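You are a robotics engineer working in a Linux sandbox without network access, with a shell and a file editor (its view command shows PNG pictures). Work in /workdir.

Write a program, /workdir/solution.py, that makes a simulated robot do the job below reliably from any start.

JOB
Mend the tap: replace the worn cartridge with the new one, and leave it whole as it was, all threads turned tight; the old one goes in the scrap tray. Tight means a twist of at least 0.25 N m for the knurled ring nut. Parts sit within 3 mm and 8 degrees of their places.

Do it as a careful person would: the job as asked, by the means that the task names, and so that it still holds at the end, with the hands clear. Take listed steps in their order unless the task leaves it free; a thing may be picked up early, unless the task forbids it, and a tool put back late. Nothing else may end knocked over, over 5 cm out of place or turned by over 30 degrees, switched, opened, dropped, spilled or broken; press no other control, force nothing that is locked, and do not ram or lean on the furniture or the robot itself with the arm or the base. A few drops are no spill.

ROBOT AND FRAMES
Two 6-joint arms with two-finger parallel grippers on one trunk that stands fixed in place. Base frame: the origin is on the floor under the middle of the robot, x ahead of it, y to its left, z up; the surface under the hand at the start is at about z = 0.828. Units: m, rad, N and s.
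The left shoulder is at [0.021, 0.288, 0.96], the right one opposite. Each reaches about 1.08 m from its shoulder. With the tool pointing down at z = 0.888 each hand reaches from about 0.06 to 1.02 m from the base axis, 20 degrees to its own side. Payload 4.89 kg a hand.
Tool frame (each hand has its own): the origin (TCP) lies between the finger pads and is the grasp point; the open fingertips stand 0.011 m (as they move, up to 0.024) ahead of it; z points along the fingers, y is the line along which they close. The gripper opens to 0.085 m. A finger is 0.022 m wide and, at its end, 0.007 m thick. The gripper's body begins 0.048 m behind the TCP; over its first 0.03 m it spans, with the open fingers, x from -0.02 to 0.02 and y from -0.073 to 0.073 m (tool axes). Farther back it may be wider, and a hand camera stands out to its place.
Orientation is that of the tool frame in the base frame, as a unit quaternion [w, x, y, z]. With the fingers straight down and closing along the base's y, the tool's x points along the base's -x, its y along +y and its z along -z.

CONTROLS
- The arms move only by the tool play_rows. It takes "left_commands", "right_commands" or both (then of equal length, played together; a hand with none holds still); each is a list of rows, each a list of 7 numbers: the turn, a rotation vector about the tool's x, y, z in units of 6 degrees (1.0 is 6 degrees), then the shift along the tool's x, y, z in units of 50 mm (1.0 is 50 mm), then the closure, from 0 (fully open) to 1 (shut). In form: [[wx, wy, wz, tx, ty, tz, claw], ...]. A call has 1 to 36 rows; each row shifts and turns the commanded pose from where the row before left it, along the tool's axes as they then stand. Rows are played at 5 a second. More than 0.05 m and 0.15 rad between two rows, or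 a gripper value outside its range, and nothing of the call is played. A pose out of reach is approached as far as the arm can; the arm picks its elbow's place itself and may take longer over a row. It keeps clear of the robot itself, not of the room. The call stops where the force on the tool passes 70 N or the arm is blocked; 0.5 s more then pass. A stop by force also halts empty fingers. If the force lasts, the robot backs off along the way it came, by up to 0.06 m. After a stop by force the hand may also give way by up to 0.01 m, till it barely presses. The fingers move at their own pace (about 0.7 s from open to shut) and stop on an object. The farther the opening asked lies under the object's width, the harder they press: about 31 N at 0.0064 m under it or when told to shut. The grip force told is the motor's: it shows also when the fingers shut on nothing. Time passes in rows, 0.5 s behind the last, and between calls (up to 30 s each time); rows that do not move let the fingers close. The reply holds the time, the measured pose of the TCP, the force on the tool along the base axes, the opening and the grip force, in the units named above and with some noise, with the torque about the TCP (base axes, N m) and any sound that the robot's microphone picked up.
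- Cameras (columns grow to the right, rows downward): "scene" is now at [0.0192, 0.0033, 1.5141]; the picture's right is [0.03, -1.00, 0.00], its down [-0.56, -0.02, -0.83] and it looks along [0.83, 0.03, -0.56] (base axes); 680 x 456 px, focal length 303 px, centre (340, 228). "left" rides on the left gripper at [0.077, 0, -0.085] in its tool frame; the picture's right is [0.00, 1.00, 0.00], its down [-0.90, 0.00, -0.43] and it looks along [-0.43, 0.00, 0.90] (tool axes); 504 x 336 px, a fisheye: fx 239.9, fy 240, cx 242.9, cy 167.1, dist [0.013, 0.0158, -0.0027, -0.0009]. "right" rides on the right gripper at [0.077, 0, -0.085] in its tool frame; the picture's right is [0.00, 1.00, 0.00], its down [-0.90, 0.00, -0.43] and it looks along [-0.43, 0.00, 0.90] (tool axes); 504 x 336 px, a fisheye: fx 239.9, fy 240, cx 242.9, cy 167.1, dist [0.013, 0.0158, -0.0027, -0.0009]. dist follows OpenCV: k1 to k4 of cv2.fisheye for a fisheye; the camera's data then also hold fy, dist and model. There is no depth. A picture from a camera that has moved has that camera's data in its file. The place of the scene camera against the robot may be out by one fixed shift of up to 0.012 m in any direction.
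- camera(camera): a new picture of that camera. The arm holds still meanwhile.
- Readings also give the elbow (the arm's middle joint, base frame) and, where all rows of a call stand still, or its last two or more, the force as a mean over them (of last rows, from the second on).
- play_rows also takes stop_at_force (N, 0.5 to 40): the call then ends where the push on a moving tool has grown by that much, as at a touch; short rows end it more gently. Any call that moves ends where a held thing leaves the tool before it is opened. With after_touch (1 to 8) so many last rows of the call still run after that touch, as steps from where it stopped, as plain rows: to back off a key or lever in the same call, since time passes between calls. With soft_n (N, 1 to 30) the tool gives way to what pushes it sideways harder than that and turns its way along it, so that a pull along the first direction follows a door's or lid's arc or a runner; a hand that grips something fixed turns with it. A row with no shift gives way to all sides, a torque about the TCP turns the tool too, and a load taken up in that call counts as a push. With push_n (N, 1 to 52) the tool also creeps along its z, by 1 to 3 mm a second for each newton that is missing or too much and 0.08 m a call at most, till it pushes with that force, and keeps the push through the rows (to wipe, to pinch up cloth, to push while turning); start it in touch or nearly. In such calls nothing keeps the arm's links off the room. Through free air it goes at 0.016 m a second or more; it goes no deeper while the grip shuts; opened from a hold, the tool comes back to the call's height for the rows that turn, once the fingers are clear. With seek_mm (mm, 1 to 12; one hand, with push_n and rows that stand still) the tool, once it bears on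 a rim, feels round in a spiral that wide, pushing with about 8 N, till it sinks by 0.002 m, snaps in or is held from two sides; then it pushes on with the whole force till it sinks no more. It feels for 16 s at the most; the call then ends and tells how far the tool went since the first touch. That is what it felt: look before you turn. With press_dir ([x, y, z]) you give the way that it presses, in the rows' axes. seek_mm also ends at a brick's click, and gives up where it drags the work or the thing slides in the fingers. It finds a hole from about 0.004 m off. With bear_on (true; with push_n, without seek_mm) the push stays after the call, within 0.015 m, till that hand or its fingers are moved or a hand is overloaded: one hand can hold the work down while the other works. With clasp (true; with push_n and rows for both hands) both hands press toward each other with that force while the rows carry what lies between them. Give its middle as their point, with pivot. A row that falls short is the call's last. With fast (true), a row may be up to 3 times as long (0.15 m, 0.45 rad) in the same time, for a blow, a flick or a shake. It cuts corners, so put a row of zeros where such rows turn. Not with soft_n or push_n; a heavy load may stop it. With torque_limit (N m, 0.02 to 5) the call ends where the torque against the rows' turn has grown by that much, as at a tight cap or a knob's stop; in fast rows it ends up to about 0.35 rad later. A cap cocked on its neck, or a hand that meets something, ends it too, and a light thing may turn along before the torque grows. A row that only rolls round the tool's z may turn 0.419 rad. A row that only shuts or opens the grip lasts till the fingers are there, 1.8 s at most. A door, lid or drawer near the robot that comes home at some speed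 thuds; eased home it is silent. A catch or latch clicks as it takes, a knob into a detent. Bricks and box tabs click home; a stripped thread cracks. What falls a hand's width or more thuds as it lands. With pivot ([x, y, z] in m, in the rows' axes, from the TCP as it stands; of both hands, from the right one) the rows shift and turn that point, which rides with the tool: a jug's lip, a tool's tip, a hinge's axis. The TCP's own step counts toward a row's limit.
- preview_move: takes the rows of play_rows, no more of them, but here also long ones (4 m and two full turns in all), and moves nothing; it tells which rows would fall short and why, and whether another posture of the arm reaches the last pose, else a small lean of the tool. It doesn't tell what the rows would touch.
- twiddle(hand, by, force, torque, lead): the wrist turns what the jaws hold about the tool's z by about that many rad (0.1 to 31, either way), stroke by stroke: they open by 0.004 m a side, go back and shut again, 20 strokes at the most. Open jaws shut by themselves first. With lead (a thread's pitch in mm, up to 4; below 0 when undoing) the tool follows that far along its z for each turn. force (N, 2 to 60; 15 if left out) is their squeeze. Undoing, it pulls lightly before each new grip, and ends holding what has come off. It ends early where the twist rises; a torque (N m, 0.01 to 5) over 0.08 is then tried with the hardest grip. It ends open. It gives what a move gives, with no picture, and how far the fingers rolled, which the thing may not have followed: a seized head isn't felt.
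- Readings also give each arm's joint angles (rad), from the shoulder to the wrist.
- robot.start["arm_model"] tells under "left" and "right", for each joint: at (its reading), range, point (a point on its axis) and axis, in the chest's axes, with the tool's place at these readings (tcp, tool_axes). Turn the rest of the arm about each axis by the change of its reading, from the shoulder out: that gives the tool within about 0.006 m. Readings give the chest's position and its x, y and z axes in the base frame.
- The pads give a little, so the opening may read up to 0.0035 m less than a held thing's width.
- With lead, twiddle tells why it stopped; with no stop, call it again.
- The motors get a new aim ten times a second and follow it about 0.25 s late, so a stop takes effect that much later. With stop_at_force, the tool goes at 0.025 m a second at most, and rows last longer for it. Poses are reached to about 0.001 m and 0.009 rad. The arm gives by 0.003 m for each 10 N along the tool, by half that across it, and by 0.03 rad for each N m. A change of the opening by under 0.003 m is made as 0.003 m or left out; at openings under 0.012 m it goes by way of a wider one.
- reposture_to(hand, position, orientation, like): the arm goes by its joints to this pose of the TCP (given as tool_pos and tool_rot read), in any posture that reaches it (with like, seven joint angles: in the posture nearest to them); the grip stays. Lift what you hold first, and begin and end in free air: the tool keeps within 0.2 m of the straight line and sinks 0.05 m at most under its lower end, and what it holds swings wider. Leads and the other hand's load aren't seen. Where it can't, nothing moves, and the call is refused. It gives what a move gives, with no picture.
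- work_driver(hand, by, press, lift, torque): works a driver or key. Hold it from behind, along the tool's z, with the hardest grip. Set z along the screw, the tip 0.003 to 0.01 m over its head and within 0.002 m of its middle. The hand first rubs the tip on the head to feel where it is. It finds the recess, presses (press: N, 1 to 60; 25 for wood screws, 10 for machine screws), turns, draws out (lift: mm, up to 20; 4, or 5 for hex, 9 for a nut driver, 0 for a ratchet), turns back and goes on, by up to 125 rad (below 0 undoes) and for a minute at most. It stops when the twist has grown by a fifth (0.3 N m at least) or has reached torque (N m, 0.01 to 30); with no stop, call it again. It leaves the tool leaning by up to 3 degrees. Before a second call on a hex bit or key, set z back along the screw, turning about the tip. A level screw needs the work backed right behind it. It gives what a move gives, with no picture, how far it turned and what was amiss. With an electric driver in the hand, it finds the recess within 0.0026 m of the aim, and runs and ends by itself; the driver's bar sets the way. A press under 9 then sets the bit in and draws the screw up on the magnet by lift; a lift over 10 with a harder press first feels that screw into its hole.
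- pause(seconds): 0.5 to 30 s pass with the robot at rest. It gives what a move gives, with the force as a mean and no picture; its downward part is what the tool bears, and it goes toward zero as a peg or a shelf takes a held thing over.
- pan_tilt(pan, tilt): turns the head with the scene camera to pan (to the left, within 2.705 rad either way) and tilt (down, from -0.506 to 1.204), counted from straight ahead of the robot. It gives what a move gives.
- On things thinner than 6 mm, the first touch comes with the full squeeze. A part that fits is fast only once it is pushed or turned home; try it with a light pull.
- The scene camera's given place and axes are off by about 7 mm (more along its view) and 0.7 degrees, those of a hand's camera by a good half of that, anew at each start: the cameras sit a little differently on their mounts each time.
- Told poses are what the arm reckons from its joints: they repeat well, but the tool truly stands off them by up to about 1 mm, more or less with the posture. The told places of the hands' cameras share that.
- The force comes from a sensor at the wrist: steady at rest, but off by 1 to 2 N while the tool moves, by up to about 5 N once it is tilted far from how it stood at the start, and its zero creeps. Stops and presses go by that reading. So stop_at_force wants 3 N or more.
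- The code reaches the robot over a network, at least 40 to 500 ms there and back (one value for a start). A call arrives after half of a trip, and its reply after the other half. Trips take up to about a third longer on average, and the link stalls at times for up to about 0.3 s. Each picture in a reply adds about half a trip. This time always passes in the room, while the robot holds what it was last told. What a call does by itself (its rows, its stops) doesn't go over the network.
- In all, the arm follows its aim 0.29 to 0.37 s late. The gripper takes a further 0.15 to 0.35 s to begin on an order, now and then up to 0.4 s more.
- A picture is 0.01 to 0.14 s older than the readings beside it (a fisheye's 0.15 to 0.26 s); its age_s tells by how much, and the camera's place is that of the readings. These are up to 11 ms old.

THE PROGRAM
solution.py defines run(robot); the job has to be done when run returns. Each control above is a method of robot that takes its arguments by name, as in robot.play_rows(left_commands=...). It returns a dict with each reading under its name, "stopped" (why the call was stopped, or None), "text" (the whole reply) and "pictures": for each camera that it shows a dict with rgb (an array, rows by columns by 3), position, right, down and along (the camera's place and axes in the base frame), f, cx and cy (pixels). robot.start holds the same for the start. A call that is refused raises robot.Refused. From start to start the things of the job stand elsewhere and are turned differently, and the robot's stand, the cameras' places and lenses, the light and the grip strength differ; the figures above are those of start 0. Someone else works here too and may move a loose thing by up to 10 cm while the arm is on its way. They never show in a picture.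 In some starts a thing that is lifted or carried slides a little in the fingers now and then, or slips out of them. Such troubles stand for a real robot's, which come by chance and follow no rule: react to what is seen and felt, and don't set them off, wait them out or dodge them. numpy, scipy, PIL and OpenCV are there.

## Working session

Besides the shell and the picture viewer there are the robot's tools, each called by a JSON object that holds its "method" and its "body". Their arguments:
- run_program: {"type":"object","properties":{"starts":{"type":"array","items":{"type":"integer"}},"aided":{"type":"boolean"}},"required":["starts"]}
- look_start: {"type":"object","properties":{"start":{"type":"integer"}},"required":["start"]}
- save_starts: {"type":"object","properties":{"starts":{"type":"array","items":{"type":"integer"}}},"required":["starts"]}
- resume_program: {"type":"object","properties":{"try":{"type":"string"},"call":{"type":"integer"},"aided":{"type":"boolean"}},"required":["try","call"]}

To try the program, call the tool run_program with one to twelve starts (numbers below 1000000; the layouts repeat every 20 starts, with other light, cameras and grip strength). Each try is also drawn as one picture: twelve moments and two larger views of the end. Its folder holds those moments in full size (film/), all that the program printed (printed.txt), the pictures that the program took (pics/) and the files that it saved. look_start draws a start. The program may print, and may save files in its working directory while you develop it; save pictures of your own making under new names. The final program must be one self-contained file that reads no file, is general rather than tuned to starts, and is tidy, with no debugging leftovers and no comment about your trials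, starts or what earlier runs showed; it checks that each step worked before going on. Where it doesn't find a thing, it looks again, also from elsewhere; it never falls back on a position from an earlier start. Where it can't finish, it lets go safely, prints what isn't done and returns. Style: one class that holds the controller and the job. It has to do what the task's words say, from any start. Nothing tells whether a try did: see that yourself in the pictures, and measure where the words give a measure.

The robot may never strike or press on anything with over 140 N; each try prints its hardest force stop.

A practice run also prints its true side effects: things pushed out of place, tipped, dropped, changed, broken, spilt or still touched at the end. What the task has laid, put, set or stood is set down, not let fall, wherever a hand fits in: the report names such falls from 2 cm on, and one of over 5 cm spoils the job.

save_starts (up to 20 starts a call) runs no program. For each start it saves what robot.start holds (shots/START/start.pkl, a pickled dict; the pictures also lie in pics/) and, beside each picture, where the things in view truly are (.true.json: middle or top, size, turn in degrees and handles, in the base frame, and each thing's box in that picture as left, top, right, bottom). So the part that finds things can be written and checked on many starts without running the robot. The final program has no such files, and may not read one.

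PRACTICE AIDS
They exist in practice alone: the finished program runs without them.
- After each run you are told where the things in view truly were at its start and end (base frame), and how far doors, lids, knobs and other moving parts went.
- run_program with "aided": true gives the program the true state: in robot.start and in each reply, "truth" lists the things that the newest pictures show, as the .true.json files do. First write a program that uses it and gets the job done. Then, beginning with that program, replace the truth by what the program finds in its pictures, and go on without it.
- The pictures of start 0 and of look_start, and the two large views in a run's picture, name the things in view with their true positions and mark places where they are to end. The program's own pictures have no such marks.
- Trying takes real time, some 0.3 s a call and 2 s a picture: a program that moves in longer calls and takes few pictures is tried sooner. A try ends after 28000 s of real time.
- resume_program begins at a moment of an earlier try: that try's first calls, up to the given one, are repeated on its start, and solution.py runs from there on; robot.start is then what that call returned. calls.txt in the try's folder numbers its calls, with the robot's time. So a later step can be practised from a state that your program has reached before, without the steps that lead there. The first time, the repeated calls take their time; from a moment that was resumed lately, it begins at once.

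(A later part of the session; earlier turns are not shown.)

```bash
cd /workdir && cat src/40_arm.py && sed -n 1,330p src/50_job.py
```

```text
# ---------------------------------------------------------------------------------------------- arm

def arm_pose(model, joints):
    """The tool's pose in the chest's axes at these joint angles, and its Jacobian."""
    total, axes, points = np.eye(4), [], []
    for angle, at, point, axis in zip(joints, model["at"], np.array(model["point"]), np.array(model["axis"])):
        axes.append(total[:3, :3] @ axis)
        points.append(carry(total, point))
        turn = pose(turn=axis * (angle - at))
        total = total @ shifted(turn, point - carry(turn, point))
    tool = pose(model["tcp"])
    tool[:3, :3] = Rotation.from_matrix(np.transpose(model["tool_axes"])).as_matrix()
    tool = total @ tool
    return tool, np.c_[np.cross(axes, tool[:3, 3] - points), axes].T


def arm_joints(model, target, joints):
    """Joint angles near the given ones that put the tool at the target (chest's axes), and what is left over."""
    joints = np.array(joints, float)
    for _ in range(25):
        tool, jacobian = arm_pose(model, joints)
        error = np.r_[target[:3, 3] - tool[:3, 3], rotation_vector(target @ inverse(tool))]
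        if np.linalg.norm(error) < 1e-4:
            break
        step = jacobian.T @ np.linalg.solve(jacobian @ jacobian.T + 1e-4 * np.eye(6), error)
        joints += step / max(1, np.abs(step[:6]).max() / 0.4)
        joints[3] = max(joints[3], 0.05)
    return joints, np.linalg.norm(error)


def hand_points(opening):
    """Points all over the fingers, their links, the gripper's body, the camera and the wrist, in the tool frame."""
    reach, half = finger_reach(opening), opening / 2
    side = np.vstack([lattice((-0.011, half, reach - 0.035), (0.011, half + 0.008, reach), 0.005),
                      lattice((-0.018, half, reach - 0.05), (0.018, half + 0.02, reach - 0.035), 0.009),
                      lattice((-0.02, 0.02, -0.078), (0.02, min(half + 0.04, 0.073), reach - 0.05), 0.012)])
    return np.vstack([side, side * [1, -1, 1], lattice((-0.04, -0.045, -0.16), (0.04, 0.045, -0.078), 0.015),
                      lattice((0.04, -0.025, -0.115), (0.097, 0.025, -0.07), 0.012),
                      lattice((-0.06, -0.06, -0.31), (0.06, 0.06, -0.17), 0.02)])


# ---------------------------------------------------------------------------------------------- the job

BENCH = 0.828
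TRAVEL = BENCH + 0.224      # a TCP height at which the hand and its load pass over the tap
OVERVIEW = BENCH + 0.31
WORKPLACE = pose((0.62, 0, BENCH))
FULL_OPENING = 0.085
SPARE = 0.016               # how much wider than a part the fingers open round it
STANDOFF = 0.08             # how far the hands keep back before and after one passes a part to the other
FLOORS = {"tap": 0.01, "parts tray": 0.004, "scrap tray": 0.004}
PASSING = {"parts tray": 0.09, "scrap tray": 0.047}     # how high over a tray's floor a load clears its rim and parts
ANY_TURN = tuple(step * TURN / 12 for step in (0, 1, -1, 2, -2, 3, -3, 4, -4, 5, -5, 6))
SQUARE_TURNS = tuple(step * TURN / 4 for step in (0, 1, -1, 2))

# Ways to pinch a part that lies: a point, the opening there, and the closing direction unless it is round there.
LEVER_PINCHES = [((0, 0, 0.007), 0.0415, (1, 0, 0)), ((-0.042, 0, 0.026), 0.0176, (0, 1, 0)),
                 ((-0.042, 0, 0.026), 0.006, (0, 0, 1)), ((-0.062, 0, 0.028), 0.006, (0, 0, 1))]
CARTRIDGE_PINCHES = [((0, 0, 0.02), 0.035, None), ((0, 0, 0.052), 0.0236, None), ((0, 0, 0.067), 0.009, None)]

# seat: the height of the part's foot over the tap's. rests: the most that it stays over its seat when put on right.
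# width, grip: the opening that holds it upright, and the TCP's height over its foot then.
# keyed: the turns against it at which it can be gripped, where its yaw matters.
PARTS = {
    "lever": SimpleNamespace(seat=0.153, rests=0.007, width=0.0415, grip=0.025, keyed=(0, np.pi),
                             pinches=LEVER_PINCHES, tray="parts tray"),
    "dome": SimpleNamespace(seat=0.120, rests=0.008, width=0.056, grip=0.024, keyed=(),
                            pinches=[((0, 0, 0.011), 0.056, None)], tray="parts tray"),
    "nut": SimpleNamespace(seat=0.125, rests=0.0075, width=0.049, grip=0.0235, keyed=(),
                           pinches=[((0, 0, 0.005), 0.049, None)], tray="parts tray"),
    "new cartridge": SimpleNamespace(seat=0.100, rests=0.0025, width=0.012, grip=0.0775, keyed=SQUARE_TURNS,
                                     pinches=CARTRIDGE_PINCHES, tray="parts tray"),
    "worn cartridge": SimpleNamespace(seat=0.100, rests=0.0025, width=0.023, grip=0.0655, keyed=(),
                                      pinches=CARTRIDGE_PINCHES, tray="scrap tray"),
}
THREAD_PITCH, THREAD_TURNS, STROKE = 0.0015, 3.1, 5.18
TIGHT = 0.42                # N m, with a margin over what the job asks for

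# How far a fit may move a pose: shifts along and turns about x, y and z.
ON_BENCH = np.array([0.02, 0.02, 0, 0, 0, 0.2])
ROUGHLY = np.array([0.02, 0.02, 0.008, 0, 0, 0.2])
IN_FINGERS = np.array([0.00005, 0.0002, 0.001, 0.002, 0.002, 0.01])
MOUNT = np.array([0.004, 0.004, 0.004, 0.007, 0.007, 0.007])
SEEN, CLEAR = 0.3, 0.5      # the least match that counts as seeing a thing, and one that leaves no doubt


def require(plan, complaint):
    if plan is None:
        raise RuntimeError(complaint)
    return plan


class TapRepair:
    """Holds what is known about the hands and the things, and does the job. A failed check raises RuntimeError."""

    def __init__(self, robot):
        self.robot = robot
        self.readings = robot.start
        self.left, self.right = (
            SimpleNamespace(side=side, model=robot.start["arm_model"][side], opening=FULL_OPENING, mount=None,
                            views=[], holds=None, grip=None, width=None, stance=None,
                            rest=tool_down((0.33, y, BENCH + 0.44)))
            for side, y in (("left", 0.66), ("right", -0.66)))
        self.places = {}                                            # poses of the things that stand by themselves
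        self.stack = ["worn cartridge", "nut", "dome", "lever"]     # what is fitted to the tap
        self.strayed = set()                                        # parts that have to be looked for
        self.engaged = THREAD_TURNS * TURN                          # how far the nut is turned onto its thread
        self.tried = []                                             # tool poses at which lying parts were gripped
        self.sounds = []
        self.setbacks = 0

    def run(self):
        steps = [("find the tap and the trays", self.survey),
                 ("take off the lever", lambda: self.put_away(self.left, "lever")),
                 ("take off the dome", lambda: self.put_away(self.left, "dome")),
                 ("take off the ring nut", lambda: self.put_away(self.left, "nut")),
                 ("put the worn cartridge in the scrap tray", lambda: self.put_away(self.right, "worn cartridge")),
                 ("put in the new cartridge", self.put_in_cartridge),
                 ("screw the ring nut tight", self.screw_on),
                 ("press on the dome", lambda: self.press_on("dome")),
                 ("press on the lever", lambda: self.press_on("lever")),
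                 ("check the scrap tray", self.check_scrap)]
        while steps and self.attempt(*steps[0]):
            steps.pop(0)
        for hand in (self.left, self.right):
            self.withdraw(hand)
        print("Not done: " + "; ".join(text for text, _ in steps) if steps else "The tap is mended.")

    def attempt(self, text, step):
        """Do a step. Where one of its checks fails, free the hands and take it up again from how things then stand."""
        self.setbacks = 0
        while self.setbacks < 10:
            try:
                for hand in (self.left, self.right):
                    self.back_off(hand)
                    if hand.holds:
                        self.put_down(hand)
                step()
                return True
            except (RuntimeError, self.robot.Refused) as trouble:
                print(f"Trouble while trying to {text}: {trouble}")
                self.setbacks += 1
        return False

    def withdraw(self, hand):
        """Take the hand clear of the work. What it still holds is first lowered onto what is under it."""
        try:
            if hand.holds:
                for _ in range(5):
                    if self.touch(hand, 0.07, 6):
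                        break
                self.release(hand)
            self.back_off(hand)
            self.go(hand, self.raised(hand, self.tool(hand), hand.rest[2, 3] - 0.1))
            self.go(hand, hand.rest)
        except (RuntimeError, self.robot.Refused) as trouble:
            print(f"Trouble while trying to clear the {hand.side} hand: {trouble}")

    # ------------------------------------------------------------------------------------------ moving

    def tool(self, hand):
        w, x, y, z = self.readings[hand.side + "_tool_rot"]
        return pose(self.readings[hand.side + "_tool_pos"], Rotation.from_quat([x, y, z, w]).as_rotvec())

    def width(self, hand):
        return self.readings[hand.side + "_gripper_width"]

    def twist(self, hand):
        return self.readings[hand.side + "_ft_torque"][2]

    def chest(self):
        return pose(self.readings["chest position"], rotation_vector(np.transpose(self.readings["chest axes"])))

    def joints(self, hand, target):
        """The joint angles that put the tool at the target, or None where the arm has no room for that."""
        joints, error = arm_joints(hand.model, inverse(self.chest()) @ target, hand.model["at"])
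        joints[6] = wrap(joints[6])
        low, high = np.transpose(hand.model["range"])
        margin = np.array([0.05, 0.05, 0, 0.15, 0.05, 0.05, 0.04])
        free = np.all((joints >= low + margin) & (joints <= high - margin)) and np.sin(joints[5]) > 0.2
        return joints if free and error < 1e-3 else None

    def within_reach(self, hand, target):
        """The target, drawn toward the shoulder and turned off the wrist's stop as far as need be."""
        inward = unit((carry(self.chest(), np.array(hand.model["point"][0])) - target[:3, 3]) * [1, 1, 0])
        for pull in np.linspace(0, 0.7, 15) ** 2:
            for turn in (0, 0.3):
                if self.joints(hand, spun(shifted(target, pull * inward), turn)) is not None:
                    return spun(shifted(target, pull * inward), turn)
        raise RuntimeError(f"the {hand.side} hand cannot get near its aim")

    def over(self, hand, where, height, yaw=0.0, pitch=0.0):
        return self.within_reach(hand, tool_down((*where[:2, 3], height), yaw, pitch))

    def raised(self, hand, target, height=TRAVEL):
        return self.within_reach(hand, shifted(target, max(height - target[2, 3], 0) * UP))

    def wrist_middle(self, hand):
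        """The tool yaw over the tap at which the wrist is in the middle of its range."""
        tool = self.over(hand, self.places["tap"], TRAVEL)
        return yaw_of(tool) - self.joints(hand, tool)[6] * np.sign(hand.model["axis"][6][2])

    def play(self, hand, rows, **options):
        """Play rows of (turn, shift) at the hand's opening. Returns why they were stopped, if they were."""
        claw = 1 - hand.opening / FULL_OPENING
        rows = [[*map(float, row / np.repeat([np.radians(6), 0.05], 3)), float(claw)] for row in rows]
        for done in range(0, len(rows), 36):
            self.readings = self.robot.play_rows(**{hand.side + "_commands": rows[done:done + 36]}, **options)
            self.sounds.append(str(self.readings.get("heard")))
            if hand.holds and self.width(hand) < max(hand.width - 0.005, 0.002):
                self.note_slip(hand)
            if self.readings["stopped"]:
                break
        return self.readings["stopped"]

    def note_slip(self, hand):
        """The fingers have closed further: the part is gone, or they have caught it higher up.

        Over the tap it may still hang in the socket, or the fingers may have caught the cartridge in its stead, so
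        there the load is set back at once.
        """
        self.readings, name = self.robot.pause(seconds=2), hand.holds
        if self.width(hand) < 0.002:
            raise RuntimeError(f"the {self.let_go(hand)} slipped out of the fingers")
        hand.width = self.width(hand)
        hand.grip = inverse(self.tool(hand)) @ shifted(self.tool(hand) @ hand.grip, -0.015 * UP)
        if distance(self.tool(hand), self.places["tap"]) < 0.015:
            self.touch(hand, 0.06, 6)
            self.release(hand)
            if self.stack == ["worn cartridge"]:
                self.strayed.add("worn cartridge")
        raise RuntimeError(f"the {name} slid in the fingers")

    def wait(self, hand, rows=2, **options):
        return self.play(hand, np.zeros((rows, 6)), **options)

    def set_opening(self, hand, opening):
        hand.opening = min(opening, FULL_OPENING)
        self.wait(hand, 1)

    def move(self, hand, target, speed=0.2, **options):
        """Go straight to the target, turning the way that the wrist allows. Returns the reason of a stop."""
        start, chest = self.tool(hand), self.chest()
        now, _ = arm_joints(hand.model, inverse(chest) @ start, self.readings[hand.side + "_joint angles"])
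        then = self.joints(hand, target)
        way, turn = target[:3, 3] - start[:3, 3], rotation_vector(inverse(start) @ target)
        short = np.linalg.norm(way) < 0.08 and np.linalg.norm(turn) < 0.04
        if then is None and not short:
            raise RuntimeError(f"the {hand.side} hand cannot reach its aim")

        def turned(part):
            if short:
                return start @ pose(turn=part * turn)
            return chest @ arm_pose(hand.model, now + part * (then - now))[0]

        rate = 12 * max(angle_between(turned(part), turned(part + 1 / 12)) for part in np.arange(12) / 12)
        count = int(max(np.linalg.norm(way) / (speed / 5), rate / 0.145)) + 1
        rows, aim = [], start
        for part in np.arange(1, count + 1) / count:
            ahead = turned(part)
            ahead[:3, 3] = start[:3, 3] + part * way
            if np.linalg.norm(ahead[:3, 3] - aim[:3, 3]) < 0.12 * MM:   # the arm ignores shorter shifts
                ahead[:3, 3] = aim[:3, 3]
            step = inverse(aim) @ ahead
            rows.append(np.r_[rotation_vector(step), step[:3, 3]])
            aim = ahead
        return self.play(hand, rows, **options)

    def go(self, hand, target, within=0.004, **options):
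        """Move to the target through free air, and see that the tool got there."""
        options.setdefault("speed", 0.1 if hand.holds else 0.2)
        for _ in range(3):
            stopped = self.move(hand, target, **options)
            off = max(np.linalg.norm(target[:3, 3] - self.tool(hand)[:3, 3]),
                      0.08 * angle_between(target, self.tool(hand)))
            if off < within or (stopped and "stop_at_force" not in options):
                break
        if off > 0.005:
            raise RuntimeError(f"the {hand.side} hand fell short of its aim")

    def touch(self, hand, depth, force):
        """Lower the tool slowly by up to this depth. Tells whether it met this force on the way."""
        return bool(self.move(hand, shifted(self.tool(hand), -depth * UP), speed=0.012, stop_at_force=force))

    def travel(self, hand, target):
        """Go to the target over the top of everything, with the other hand out of the way."""
        other = self.right if hand is self.left else self.left
        if distance(self.tool(other), other.rest) > 0.02:
            self.withdraw(other)
        start = self.tool(hand)
        if distance(start, target) > 0.025 or angle_between(start, target) > 0.3:
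            climb, descent = self.low_way(hand, start, target), self.low_way(hand, target, start)
            if climb is not start:
                self.go(hand, climb)
            for waypoint in (climb, descent):
                if waypoint[2, 3] < TRAVEL - 0.004:
                    self.go(hand, self.raised(hand, waypoint))
            if descent is not target:
                self.go(hand, descent)
        self.go(hand, target)

    def low_way(self, hand, tool, other_end):
        """Where to change height for a tool pose: over it, or as near the tap as there is room.

        So a load on its way between a tray and the tap stays low, where it has not far to fall.
        """
        if hand.holds and self.floor_under(tool)[0] and distance(other_end, self.places["tap"]) < 0.03:
            points = np.vstack([hand_points(hand.width), carry(hand.grip, HULLS[hand.holds][::5])])
            step, obstacles = 0.01 * unit((other_end - tool)[:3, 3] * [1, 1, 0]), self.obstacles(hand.holds)
            while (distance(tool, other_end) > 0.08 and self.joints(hand, shifted(tool, step)) is not None
                   and self.room(carry(tool, points) + step + 0.01 * UP, obstacles, 0.025) > 0.025):
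                tool = shifted(tool, step)
        return tool

    def back_off(self, hand):
        """Free the hand of whatever it was doing: up from the work, with its load if that comes along."""
        if not hand.holds and hand.opening == 0:
            self.set_opening(hand, self.width(hand) + SPARE)
        rise = min(TRAVEL - 0.01 - self.tool(hand)[2, 3], 0.055)
        if rise > 0.005 and self.move(hand, shifted(self.tool(hand), rise * UP), stop_at_force=18) and hand.holds:
            self.release(hand)
            self.back_off(hand)

    # ------------------------------------------------------------------------------------------ looking

    def bodies(self, name):
        if name != "tap":
            return [(SHAPES[name], np.eye(4))]
        return [(SHAPES["tap"], np.eye(4)), (SHAPES["socket"], pose(0.12 * UP)),
                *[(SHAPES[part], pose(PARTS[part].seat * UP)) for part in self.stack]]

    def tap_bodies(self):
        return placed(make_group(self.bodies("tap"), self.places["tap"], 0))

    def seat(self, name):
        return self.places["tap"] @ pose(PARTS[name].seat * UP)

    def place_of(self, name):
        risen = THREAD_PITCH * np.clip(THREAD_TURNS - self.engaged / TURN, 0, THREAD_TURNS) * (name == "nut")
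        return shifted(self.seat(name), risen * UP) if name in self.stack else self.places[name]

    def standing(self, but):
        """The parts that are known to stand by themselves, but for one."""
        return [name for name in PARTS if name in self.places and name not in self.strayed and name != but]

    def floor_under(self, where, margin=0.0):
        """The tray or stand that is under a pose by this margin, if any, and the point under it on what is there."""
        for name in (name for name in FLOORS if name in self.places):
            local, base = carry(inverse(self.places[name]), where[:3, 3])[:2], SHAPES[name][0]
            if np.all((local > base.low[:2] + margin) & (local < base.high[:2] - margin)):
                return name, np.r_[where[:2, 3], BENCH + FLOORS[name]]
        return None, np.r_[where[:2, 3], BENCH]

    def look(self, hand):
        """A view from the hand's camera. How the hand holds its load is measured anew in it."""
        self.wait(hand)
        picture = self.robot.camera(camera=hand.side)["pictures"][hand.side]
        view = make_view(picture, np.eye(4) if hand.mount is None else hand.mount,
                         [(gripper(self.width(hand)), self.tool(hand))])
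        view.tool = self.tool(hand)
        if hand.holds:
            self.measure_grip(hand, view)
            view.blockers.append((SHAPES[hand.holds], self.tool(hand) @ hand.grip))
        return view

    def measure_grip(self, hand, view):
        """Fit the held part to the view; it may have sunk between the pads, and the lever may have swung there."""
        tool, shape = self.tool(hand), SHAPES[hand.holds]
        held, pinch, slides = tool @ hand.grip, tool @ pose((0, 0, 0.015)), np.outer(np.arange(-2, 10) * -0.0015, UP)
        trials = [(0.1, held)]
```

```bash
cd /workdir && sed -n 331,900p src/50_job.py
```

```text
        for swing in (0, -0.1, 0.1) if hand.holds == "lever" else (0,):
            where = pinch @ pose(turn=(0, swing, 0)) @ inverse(pinch) @ held
            trials.append((0, shifted(where, slides[match(view, [(shape, where)], slides, 1.2).argmax()])))
        results = []
        for bonus, where in trials:
            freedom = np.kron(np.eye(2), tool[:3, :3])
            freedom[:3, 3:] = np.cross(tool[:3, :3].T, where[:3, 3] - pinch[:3, 3]).T
            group = make_group(self.bodies(hand.holds), where, 0)
            group.freedom = freedom * IN_FINGERS
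            if not PARTS[hand.holds].keyed:
                group.freedom[3:] -= np.outer(where[:3, 2], where[:3, 2] @ group.freedom[3:])
            fit([view], [group])
            results.append((match(view, placed(group))[0] + bonus, group.pose))
        score, where = max(results, key=first)
        if score > SEEN:
            hand.grip = inverse(tool) @ where

    def measure(self, view, name, freedom=ON_BENCH, radius=0.012):
        """Fit a thing to the view where it is thought to be, or else near by. Tells whether it is there."""
        keyed = name not in PARTS or bool(PARTS[name].keyed)
        bodies, freedom = self.bodies(name), freedom * [1, 1, 1, 1, 1, keyed]
        score, where = search(view, bodies, self.places[name], 0.1 * keyed, radius, freedom)
        if score < CLEAR:
            further, there = search(view, bodies, self.places[name], 0.6 * keyed, 0.11, freedom)
            if further > score + 0.1 and all(distance(there, self.places[part]) > 0.03 for part in self.standing(name)):
                score, where = further, there
        if name == "new cartridge" and score > 0.7 * SEEN:
            where = self.turn_to_lug(view, where)
            score = match(view, [(SHAPES[name], where)])[0]
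        if score > SEEN:
            self.places[name] = where
        return score > SEEN

    def turn_to_lug(self, view, where):
        """The cartridge's pose turned to where its red lug shows, or turned well on where none shows."""
        shape = SHAPES["new cartridge"]
        turns = [where @ upright((0, 0, 0), angle) for angle in np.arange(90) * TURN / 90]
        spots = np.array([carry(turned, shape[-1].cloud) for turned in turns])
        red = read(feature_map(view, "red", 0.7), project(view, spots)).mean(1)
        if red.max() < 0.2:
            return turns[35]
        group = make_group([(shape, np.eye(4))], turns[red.argmax()], ON_BENCH)
        fit([view], [group])
        return group.pose

    def spot(self, view, name, around, radius):
        """Search a view for the tap, a tray or the new cartridge. Tells whether it is there."""
        height = BENCH + FLOORS["parts tray"] * (name in PARTS)
        span = np.pi if name == "tap" else np.pi / 2 * (name in FLOORS)
        score, where = search(view, self.bodies(name), pose((*around[:2, 3], height)), span, radius, ROUGHLY)
        if score > 0.85 * SEEN:
            self.places[name] = shifted(where, (height - where[2, 3]) * UP)
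        return score > 0.85 * SEEN

    def scan(self, hand, name):
        """Look for a thing that stands, from above where it was last known and then from further and further off."""
        around = self.places.get(name, WORKPLACE)
        for shift in sorted(grid(0.6, 0.2), key=np.linalg.norm):
            middle = shifted(around, shift)
            if abs(middle[0, 3] - WORKPLACE[0, 3]) < 0.25 and abs(middle[1, 3]) < 0.6:
                self.travel(hand, self.over(hand, middle, OVERVIEW + 0.04, 0.5 * self.setbacks))
                if self.spot(self.look(hand), name, middle, 0.15):
                    return
        raise RuntimeError(f"the {name} is not to be seen")

    def leads(self, hand, name):
        """Points to look for a strayed part at: under its last place, where the bench has changed, and on the tap."""
        last, top = pose(middle_of(name, self.places[name])), middle_of(name, self.seat(name))
        yield top if distance(last, pose(top)) < 0.025 else self.floor_under(last)[1] + 0.015 * UP
        known = [carry(self.seat(part), HULLS[part]) for part in PARTS]
        spots = self.places["tap"][:3, 3] + lattice((-0.3, -0.5, 0.02), (0.3, 0.5, 0.02), 0.008)
        for earlier in hand.views:
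            self.set_opening(hand, FULL_OPENING)
            self.travel(hand, earlier.tool)
            view = self.look(hand)
            there = [carry(self.places[part], HULLS[part]) for part in self.standing(name)]
            amounts = read(changes(view, earlier, known + there), project(view, spots)[None])[0] * in_sight(view, spots)
            for _ in range(3):
                point = spots[amounts.argmax()]
                if amounts.max() > 0.15:
                    yield point
                amounts[np.linalg.norm(spots - point, axis=1) < 0.05] = 0
        yield top

    def find(self, hand, name):
        """Find a part that has fallen or been moved, and note how it stands or lies."""
        self.note_strayed(name)
        least = SEEN if any(piece.paint for piece in SHAPES[name]) else 1.3 * SEEN    # edges alone mislead more
        tried, best, where = [], least, None
        for point in self.leads(hand, name):
            if all(np.linalg.norm(point - other) > 0.02 for other in tried):
                tried.append(point)
                best, where = max((best, where), self.inspect(hand, name, point), key=first)
            if best > least + 0.1:
                break
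        self.setbacks += 2 * (where is None)    # a whole search in vain counts threefold
        floor = self.floor_under(require(where, f"the {name} is not to be seen"))[1]
        level = tilt_of(where) < 0.1 and abs(where[2, 3] - floor[2]) < 0.005
        self.places[name] = upright(floor, yaw_of(where)) if level else where
        self.strayed.discard(name)

    def inspect(self, hand, name, point):
        """Look at a point from three sides. Returns the best match of the part near it, and its pose."""
        self.set_opening(hand, FULL_OPENING)
        views, obstacles = [], self.obstacles(name)
        for side in (-2.1, 0, 2.1):
            tools = [tool_down(point, side + turn + 0.5 * self.setbacks, 0.3) @ pose((0, 0, -back))
                     for back in (0.1, 0.14, 0.2) for turn in ANY_TURN[:3]]
            tool = self.choose(hand, tools, FULL_OPENING, obstacles, 0.025)
            if tool is not None:
                self.travel(hand, self.raised(hand, tool))
                self.move(hand, tool, stop_at_force=6)
                views.append(self.look(hand))
                views[-1].blockers += self.tap_bodies()
                views[-1].blockers += [(SHAPES[part], self.places[part]) for part in self.standing(name)]
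        if len(views) < 2:
            return 0, None
        on_tap, results = point[2] > BENCH + 0.09, [(0, pose(point))]
        radius, height = (0.018, 0.054) if on_tap else (0.042, 0.018)
        shifts = lattice((-radius, -radius, 0), (radius, radius, height), 0.006)
        for _ in range(1 if on_tap else 3):
            floor = self.seat(name)[:3, 3] if on_tap else self.floor_under(pose(point))[1]
            found = locate(views, SHAPES[name], postures(name, floor, on_tap), shifts)
            results += [(score * self.likelihood(name, where), where) for score, where in found]
            point = middle_of(name, max(found, key=first)[1])
            if distance(pose(point), pose(floor)) < 0.02 and max(results, key=first)[0] > CLEAR:
                break
        return max(results, key=first)

    def likelihood(self, name, where):
        """0 where the part would be sunk into something or stand on its stem, under 1 where it would stand on air."""
        points = carry(where, HULLS[name])
        lowest = points[points[:, 2].argmin()]
        on_tap = distance(where, self.places["tap"]) < 0.02
        gap = lowest[2] - (self.seat(name)[2, 3] if on_tap else self.floor_under(pose(lowest))[1][2] - 0.002)
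        shared = sum(piece.contains(carry(inverse(self.places[part]), points)).mean()
                     for part in self.standing(name) for piece in SHAPES[part])
        if gap < -0.004 or shared > 0.15 or ("cartridge" in name and tilt_of(where) > 2.1):
            return 0
        return 0.8 if gap > 0.006 and tilt_of(where) < 0.7 and not on_tap else 1

    def approach(self, hand, name, hover, **options):
        """Go to hover() and measure the thing from there, until it is seen where it was expected."""
        for _ in range(6):
            if name not in self.places:
                self.scan(hand, name)
            expected = self.places[name]
            self.travel(hand, hover())
            view = self.look(hand)
            if self.measure(view, name, **options):
                if distance(expected, self.places[name]) < 0.008 and angle_between(expected, self.places[name]) < 0.25:
                    return view
            elif name in PARTS:
                break
            else:
                self.scan(hand, name)
        if name in PARTS:
            self.strayed.add(name)
        raise RuntimeError(f"the {name} is not where it was")

    def calibrate(self, hand, tray):
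        """Find how the hand's camera sits on its mount, from views of the tap and a tray from all sides."""
        def view_of(name, height):
            return self.approach(hand, name, lambda: self.over(hand, self.places[name], height),
                                 freedom=ROUGHLY, radius=0.05)

        views = [view_of("tap", OVERVIEW)]
        middle = self.wrist_middle(hand)
        for yaw, pitch in [(middle - 2.4, 0), (middle - 0.8, 0), (0, 0.45), (middle + 0.8, 0), (middle + 2.4, 0)]:
            self.travel(hand, self.over(hand, self.places["tap"], TRAVEL + 0.015, yaw, pitch))
            views.append(self.look(hand))
        views.append(view_of(tray, TRAVEL + 0.04))
        groups = [make_group(self.bodies(name), shifted(self.places[name], (BENCH - self.places[name][2, 3]) * UP),
                             ON_BENCH) for name in ("tap", tray)]
        for _ in range(2):
            fit(views, groups, MOUNT, reaches=(12, 10, 8, 6, 4, 3, 2, 2, 1.5))
        self.places["tap"], self.places[tray] = (group.pose for group in groups)
        if min(match(view, self.tap_bodies())[0] for view in views[:-1]) < SEEN:
            raise RuntimeError("the views of the tap do not agree")
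        hand.mount, hand.views = inverse(views[0].told) @ views[0].pose, [views[-1], *views[:-1]]

    def survey(self):
        scene = make_view(self.robot.camera(camera="scene")["pictures"]["scene"], np.eye(4))
        for name in FLOORS:
            self.spot(scene, name, WORKPLACE, 0.42)
        self.calibrate(self.right, "scrap tray")
        self.calibrate(self.left, "parts tray")
        if not self.spot(self.left.views[0], "new cartridge", self.places["parts tray"], 0.17):
            self.scan(self.left, "new cartridge")

    # ------------------------------------------------------------------------------------------ picking and placing

    def obstacles(self, but):
        things = [name for name in FLOORS if name in self.places] + self.standing(but)
        return cKDTree(np.vstack([carry(self.places[name] @ within, part.samples[::3, 0])
                                  for name in things for shape, within in self.bodies(name) for part in shape]))

    @staticmethod
    def room(points, obstacles, enough):
        """How near the obstacles come to the points and to their way down; inf if that leaves enough room."""
        points = points + np.reshape([0, 0.03, 0.06], (3, 1, 1)) * UP
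        return obstacles.query(points, distance_upper_bound=enough)[0].min()

    def choose(self, hand, tools, opening, obstacles=None, enough=0.01):
        """The first of these tool poses that is in reach and has enough room, else the one with the most, or None."""
        points, most, best = hand_points(opening), 0.0015, None
        for tool in tools:
            room = 1 if obstacles is None else self.room(carry(tool, points), obstacles, enough)
            if (room > most and carry(tool, points)[:, 2].min() > self.floor_under(tool)[1][2] + 0.002
                    and all(self.joints(hand, shifted(tool, rise * UP)) is not None for rise in (0, 0.04))):
                most, best = room, tool
                if room > enough:
                    break
        return best

    def berth(self, hand, name, grip, width, stance):
        """The tool pose, if any, at which a part held like this is set down in its tray, far from the other parts."""
        tray, rated = PARTS[name].tray, []
        others = cKDTree(np.vstack([[9, 9], *[carry(self.places[part], HULLS[part])[:, :2]
                                              for part in self.standing(name)]]))
        for turn in ANY_TURN:
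            where = grounded(name, upright((0, 0, 0), turn) @ stance, FLOORS[tray] * UP)
            own = carry(where, HULLS[name][::5])
            lowest = carry(where @ inverse(grip), hand_points(width))[:, 2].min()
            where = shifted(where, np.clip(FLOORS[tray] + 0.003 - lowest, 0, 0.008) * UP)
            free = np.maximum(SHAPES[tray][0].high - own.max(0) - 0.02, 0) * [1, 1, 0]
            for shift in lattice(-free, free - [0, 0.02, 0], 0.02) if tray == "parts tray" else np.zeros((1, 3)):
                room = min(others.query(carry(self.places[tray], own + shift)[:, :2])[0].min(), 0.12)
                tool = self.places[tray] @ shifted(where, shift) @ inverse(grip)
                awkward = (angle_between(self.places[tray] @ where, self.places["tap"]) if name == "lever"
                           else angle_between(tool, self.tool(hand)))
                leans_from_robot = tool[0, 2] > 0.7 * np.linalg.norm(tool[:2, 2]) - 0.1
                if room > 0.012 and leans_from_robot:
                    rated.append((room - 0.01 * awkward, tool))
        tools = [tool for _, tool in sorted(rated, key=first, reverse=True)]
        return self.choose(hand, tools, width + SPARE, self.obstacles(name))

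    def upright_grip(self, hand, name):
        """The tool pose at which to grip a part that stands."""
        part, where = PARTS[name], self.place_of(name)
        turns = part.keyed or np.add(ANY_TURN, 0.9 * self.setbacks)
        if name == "worn cartridge":
            outward = np.arctan2(*(where[:2, 3] - hand.model["point"][0][:2])[::-1])
            neck = carry(where, 0.046 * UP)
            tools = [tool_down(neck, outward + turn, 0.25) @ pose((0, 0, 0.046 - part.grip)) for turn in turns]
        else:
            heading = 0 if part.keyed else -yaw_of(where)
            tools = [where @ tool_down((part.grip + rise) * UP, heading + turn)
                     for rise in (0, 0.005) for turn in turns]
        if part.keyed:
            tools = [tool for tool in tools if self.joints(hand, self.seat(name) @ inverse(where) @ tool) is not None]
        tool = self.choose(hand, tools, part.width + SPARE, None if name in self.stack else self.obstacles(name), 0.004)
< truncated lines 253-277 >
...lans, key=first):
            if self.choose(hand, [tool], width + SPARE, obstacles) is not None:
                fallback = fallback or (tool, grip, width)
                if (self.berth(hand, name, grip, width, where) if name == "worn cartridge"
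                        else self.meeting(name, grip, width)) is not None:
                    return tool, grip, width
        return require(fallback, f"the {name} cannot be gripped where it lies")

    def meeting(self, name, grip, width):
        """Where the left tool, with a part at this pose in it, can present the part's top to the right tool.

        The right tool takes it leaning, so that it can reach across to the parts tray. Returns the left tool's pose
        and the part's pose in the right tool, or None.
        """
        part, plans = PARTS[name], []
        giver = cKDTree(np.vstack([hand_points(width), hand_points(width + SPARE)]))
        taker = np.vstack([hand_points(part.width), hand_points(part.width + SPARE)])
        place = pose(self.places["parts tray"][:3, 3] + [0, -0.08, 0.35])
        for turn in part.keyed or np.arctan2(grip[1, 1], grip[1, 0]) + np.array([0, np.pi]):
            within = tool_down((part.grip - 0.009) * UP, turn, -0.4) @ pose((0, 0, -0.012))
            room = giver.query(carry(grip @ within, taker), distance_upper_bound=0.012)[0].min()
            across = unit((grip @ within)[:3, 2] - UP)
            sideways = pose(turn=unit(np.cross(across, [0, 1, 0])) * np.arccos(across[1]))
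            for yaw, roll in product((0, 0.4, -0.4, 0.8, -0.8), ANY_TURN) if room > 0.007 else ():
                left = spun(place, yaw) @ pose(turn=(0, roll, 0)) @ sideways
                right = left @ grip @ within
                if max(left[2, 2], right[2, 2]) < 0.1:
                    cost = left[2, 2] + right[2, 2] + 0.3 * abs(yaw) - 60 * min(room, 0.012)
                    plans.append((cost, left, right, within))
        for _, left, right, within in sorted(plans, key=first):
            if all(self.joints(hand, spun(tool @ pose((0, 0, -back), (0, 0, play)), play)) is not None
                   for back, play in product((STANDOFF, 0), (-0.06, 0.06))
                   for hand, tool in ((self.right, right), (self.left, left))):
                return left, inverse(within)
        return None

    def shut(self, hand, name, width):
        self.set_opening(hand, 0)
        if abs(self.width(hand) - width) > 0.005 or self.width(hand) < 0.002:
            raise RuntimeError(f"the fingers did not shut on the {name}")

    def close_on(self, hand, name, tool, width):
        """Lower the open fingers round the part and shut them on it."""
        self.go(hand, shifted(tool, min(self.tool(hand)[2, 3] - tool[2, 3] - 0.012, 0.05) * UP))
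        self.go(hand, tool, 0.8 * MM, stop_at_force=8)
        self.shut(hand, name, width)

    def stand_up(self, name):
        """Pass the part that the left hand has picked up lying to the right, which sets it down upright."""
        giver, taker, back = self.left, self.right, pose((0, 0, -STANDOFF))
        self.look(giver)
        tool, grip = require(self.meeting(name, giver.grip, giver.width), f"the {name} cannot be passed on like this")
        self.set_opening(taker, PARTS[name].width + SPARE)
        self.travel(giver, tool)
        self.look(giver)
        tool = self.tool(giver) @ giver.grip @ inverse(grip)
        try:
            self.go(taker, tool @ back)
            self.go(taker, tool, 1.2 * MM, stop_at_force=8)
            self.shut(taker, name, PARTS[name].width)
            taker.holds, taker.width, taker.grip, taker.stance = name, self.width(taker), grip, np.eye(4)
        finally:
            empty, full = (giver, taker) if taker.holds else (taker, giver)
            empty.holds = None
            self.set_opening(empty, max(empty.opening, self.width(empty) + SPARE * (empty.opening == 0)))
            for hand in (empty, full):
                self.move(hand, self.tool(hand) @ back, speed=0.05)
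        self.put_down(taker)

    def hover_over(self, hand, tool):
        return self.raised(hand, tool, min(tool[2, 3] + 0.075, TRAVEL))

    def pick_up(self, hand, name):
        """Get a part into the hand, from the tap or wherever it is. One that is to be fitted is stood up first."""
        if name in self.strayed:
            self.find(hand, name)
        if tilt_of(self.place_of(name)) > 0.7:
            self.strayed.add(name)
            tool, grip, width = self.lying_grip(hand, name)
            self.tried.append(tool)
            self.set_opening(hand, width + SPARE)
            self.travel(hand, self.hover_over(hand, tool))
            self.close_on(hand, name, tool, width)
            self.lift(hand, name, grip, self.places[name])
            if name == "worn cartridge":
                return
            self.stand_up(name)
        self.set_opening(hand, PARTS[name].width + SPARE)
        self.approach(hand, "tap" if name in self.stack else name,
                      lambda: self.hover_over(hand, self.upright_grip(hand, name)))
        tool = self.upright_grip(hand, name)
        if name not in self.stack:
            self.strayed.add(name)
        self.close_on(hand, name, tool, PARTS[name].width)
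        if name == "nut" and name in self.stack:
            self.unscrew(hand)
        self.lift(hand, name, inverse(self.tool(hand)) @ self.place_of(name), np.eye(4))

    def lift(self, hand, name, grip, stance):
        """Lift the part that the fingers have shut on, at this pose in them. It is to be set down in this stance."""
        start, fitted = self.tool(hand), name in self.stack
        hand.holds, hand.width, hand.grip, hand.stance = name, self.width(hand), grip, stance
        self.note_strayed(name)
        if self.move(hand, shifted(start, 0.012 * UP), speed=0.015, stop_at_force=8 if name == "nut" else 20):
            self.release(hand)
            if fitted or distance(start, self.places["tap"]) < 0.01:
                self.note_fitted(name)
            raise RuntimeError(f"the {name} does not come free")
        for rise in np.linspace(0.012, np.clip(TRAVEL - 0.012 - start[2, 3], 0.012, 0.06), 3)[1:]:
            self.go(hand, shifted(start, rise * UP), stop_at_force=10)

    def let_go(self, hand):
        """Note that the hand holds its part no more, and where the part then was."""
        name, hand.holds = hand.holds, None
        self.places[name] = self.tool(hand) @ hand.grip
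        return name

    def release(self, hand):
        self.let_go(hand)
        self.set_opening(hand, self.width(hand) + SPARE)

    def note_strayed(self, name):
        self.places[name] = self.place_of(name)
        self.stack = [part for part in self.stack if part != name]
        self.strayed.add(name)

    def note_fitted(self, name):
        self.places.pop(name, None)
        self.strayed.discard(name)
        self.stack.append(name)

    def put_down(self, hand):
        """Set the held part down in its tray, and see that it stands there if it is meant to."""
        name, tray = hand.holds, PARTS[hand.holds].tray

        def target():
            return require(self.berth(hand, name, hand.grip, hand.width, hand.stance), f"the {name} has no room")

        def hover():
            tool = target()
            if tool[2, 2] > -0.95:      # from a leaning hand the tray is badly seen
                return self.over(hand, tool, BENCH + 0.19, yaw_of(tool))
            return self.raised(hand, tool, tool[2, 3] + PASSING[tray])

        view = self.approach(hand, tray, hover)
        for part in self.standing(name):
            if (PARTS[part].tray == tray and in_sight(view, carry(self.places[part], HULLS[part])).all()
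                    and match(view, [(SHAPES[part], self.places[part])], grid(0.003, 0.001)).max() < 0.7 * SEEN):
                self.measure(view, part)
        tool = target()
        self.travel(hand, self.raised(hand, tool, tool[2, 3] + PASSING[tray]))
        self.go(hand, shifted(tool, 0.025 * UP), speed=0.06)
        if not any(self.touch(hand, self.tool(hand)[2, 3] - tool[2, 3] + 0.018, 3.5)
                   and self.tool(hand)[2, 3] < tool[2, 3] + 0.014 for _ in range(3)):
            raise RuntimeError(f"the {name} did not touch down in its tray")
        self.release(hand)
        self.go(hand, self.tool(hand) @ pose((0, 0, -0.04)), speed=0.05)
        self.go(hand, shifted(self.tool(hand), 0.03 * UP))
        if tilt_of(hand.stance) == 0:
            self.places[name] = upright(self.floor_under(self.places[name])[1], yaw_of(self.places[name]))
            if not self.measure(self.look(hand), name):
                raise RuntimeError(f"the {name} does not stand where it was set down")
            self.strayed.discard(name)
        elif name == "worn cartridge":
            self.find(hand, name)

    # ------------------------------------------------------------------------------------------ taking apart

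    def in_tray(self, name):
        if name not in self.standing(None):
            return False
        middle = pose(middle_of(name, self.places[name]))
        return self.floor_under(middle, 0.012)[0] == PARTS[name].tray and middle[2, 3] < BENCH + 0.045

    def put_away(self, hand, name):
        """Set a part down in its tray, from the tap or from wherever it has got to."""
        if self.setbacks < 6 or not self.in_tray(name):
            self.pick_up(hand, name)
            self.put_down(hand)
        if not self.in_tray(name):
            raise RuntimeError(f"the {name} is not in its tray")

    def regrip_nut(self, hand, yaw):
        """Open the fingers, turn them to this yaw round the nut, and shut them on it again."""
        self.set_opening(hand, PARTS["nut"].width + SPARE)
        tool = tool_down(carry(self.place_of("nut"), (PARTS["nut"].grip - 0.0015) * UP), yaw)
        self.go(hand, tool, 0.8 * MM)
        self.set_opening(hand, 0)
        if abs(self.width(hand) - PARTS["nut"].width) > 0.004:
            raise RuntimeError("the fingers did not shut on the nut")
        return tool

    def unscrew(self, hand):
        """Turn the nut back stroke by stroke, following its thread, until it is free."""
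        middle = self.wrist_middle(hand)
        if self.engaged <= 0:   # a nut that has caught on the thread's start comes free once it is turned in a little
            self.move(hand, spun(self.regrip_nut(hand, middle), -1.5), torque_limit=0.3)
            self.engaged = 1.5
        while self.engaged > -0.15 * TURN:
            tool = self.regrip_nut(hand, middle - STROKE / 2)
            if self.move(hand, shifted(spun(tool, STROKE), THREAD_PITCH * STROKE / TURN * UP), torque_limit=0.7):
                raise RuntimeError("the nut binds")
            self.engaged -= STROKE
        self.regrip_nut(hand, middle)

    def check_scrap(self):
        """See that the worn cartridge is still in the scrap tray, and put it back if it is not."""
        hand, name = self.right, "worn cartridge"
        view = self.approach(hand, "scrap tray", lambda: self.over(hand, self.places["scrap tray"], BENCH + 0.17))
        if name in self.strayed or not self.measure(view, name):
            self.find(hand, name)
        if not self.in_tray(name):
            self.put_away(hand, name)

    # ------------------------------------------------------------------------------------------ building up

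    def gap(self, hand):
        """How far the held part is over its seat."""
        return (self.tool(hand) @ hand.grip)[2, 3] - self.seat(hand.holds)[2, 3]

    def offer(self, hand, name):
        """Fetch a part and lower it onto the tap until it rests on or just over its seat."""
        def target():
            turns = [0] if PARTS[name].keyed else ANY_TURN
            return require(self.choose(hand, [spun(self.seat(name), turn) @ inverse(hand.grip) for turn in turns], 0),
                           f"the {name} cannot be brought to its seat in this grip")

        def lower():
            if not self.touch(hand, max(self.gap(hand), 0) + 0.009, 6):
                raise RuntimeError(f"the {name} meets nothing at its seat")
            return self.gap(hand) < PARTS[name].rests

        self.pick_up(hand, name)
        self.approach(hand, "tap", lambda: self.raised(hand, target()))
        entry = 0.04 if name == "new cartridge" else 0.178 - PARTS[name].seat
        self.go(hand, shifted(target(), entry * UP), 0.8 * MM)
        if lower() or lower():
            return
        self.look(hand)
        if lower():
            return
        self.wait(hand, 8, push_n=8, seek_mm=4)
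        if lower():
            return
        for wiggle in (0.1, -0.2) if PARTS[name].keyed else ():
            self.move(hand, spun(self.tool(hand), wiggle), push_n=5, torque_limit=0.2)
            if lower():
                return
        raise RuntimeError(f"the {name} does not go onto its seat")

    def confirm(self, hand, name):
        """Lift the open hand, and see that the part sits at its seat."""
        self.back_off(hand)
        self.stack = [part for part in self.stack if part != name]
        view = self.look(hand)
        view.blockers.append((SHAPES[name], self.seat(name)))
        self.measure(view, "tap")
        view.blockers[-1:] = self.tap_bodies()
        shifts = np.outer(np.arange(-2, 12) * MM, UP)
        where = shifted(self.seat(name), shifts[match(view, [(SHAPES[name], self.seat(name))], shifts).argmax()])
        group = make_group(self.bodies(name), where, [0.0001, 0.0001, 0.004, 0, 0, 0.1])
        fit([view], [group])
        self.places[name] = group.pose
        if match(view, placed(group))[0] < 0.7 * SEEN or group.pose[2, 3] > self.seat(name)[2, 3] + 0.003:
            self.strayed.add(name)
            raise RuntimeError(f"the {name} is not at its seat")
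        self.note_fitted(name)

    def put_in_cartridge(self):
        self.offer(self.left, "new cartridge")
        self.release(self.left)
        self.confirm(self.left, "new cartridge")

    def press_on(self, name):
        """Put the dome or the lever on, and press on its top with the fingertips until it snaps home."""
        hand, opening = self.left, 0.55 * PARTS[name].width
        self.sounds.clear()
        self.offer(hand, name)
        self.release(hand)
        above = carry(self.seat(name), (HULLS[name][:, 2].max() + finger_reach(opening) + 0.014) * UP)
        self.go(hand, tool_down(above, yaw_of(self.tool(hand))), 1.2 * MM)
        self.set_opening(hand, opening)
        for force in (26, 40):
            self.touch(hand, 0.045, force)
            if any("snap" in sound for sound in self.sounds):
                return self.confirm(hand, name)
        raise RuntimeError(f"the {name} did not snap home")

    def screw_on(self):
        """Put the nut on, run it down its thread, and turn it in small steps until it is tight."""
        hand = self.left
        self.offer(hand, "nut")
        self.release(hand)
        self.note_fitted("nut")
```

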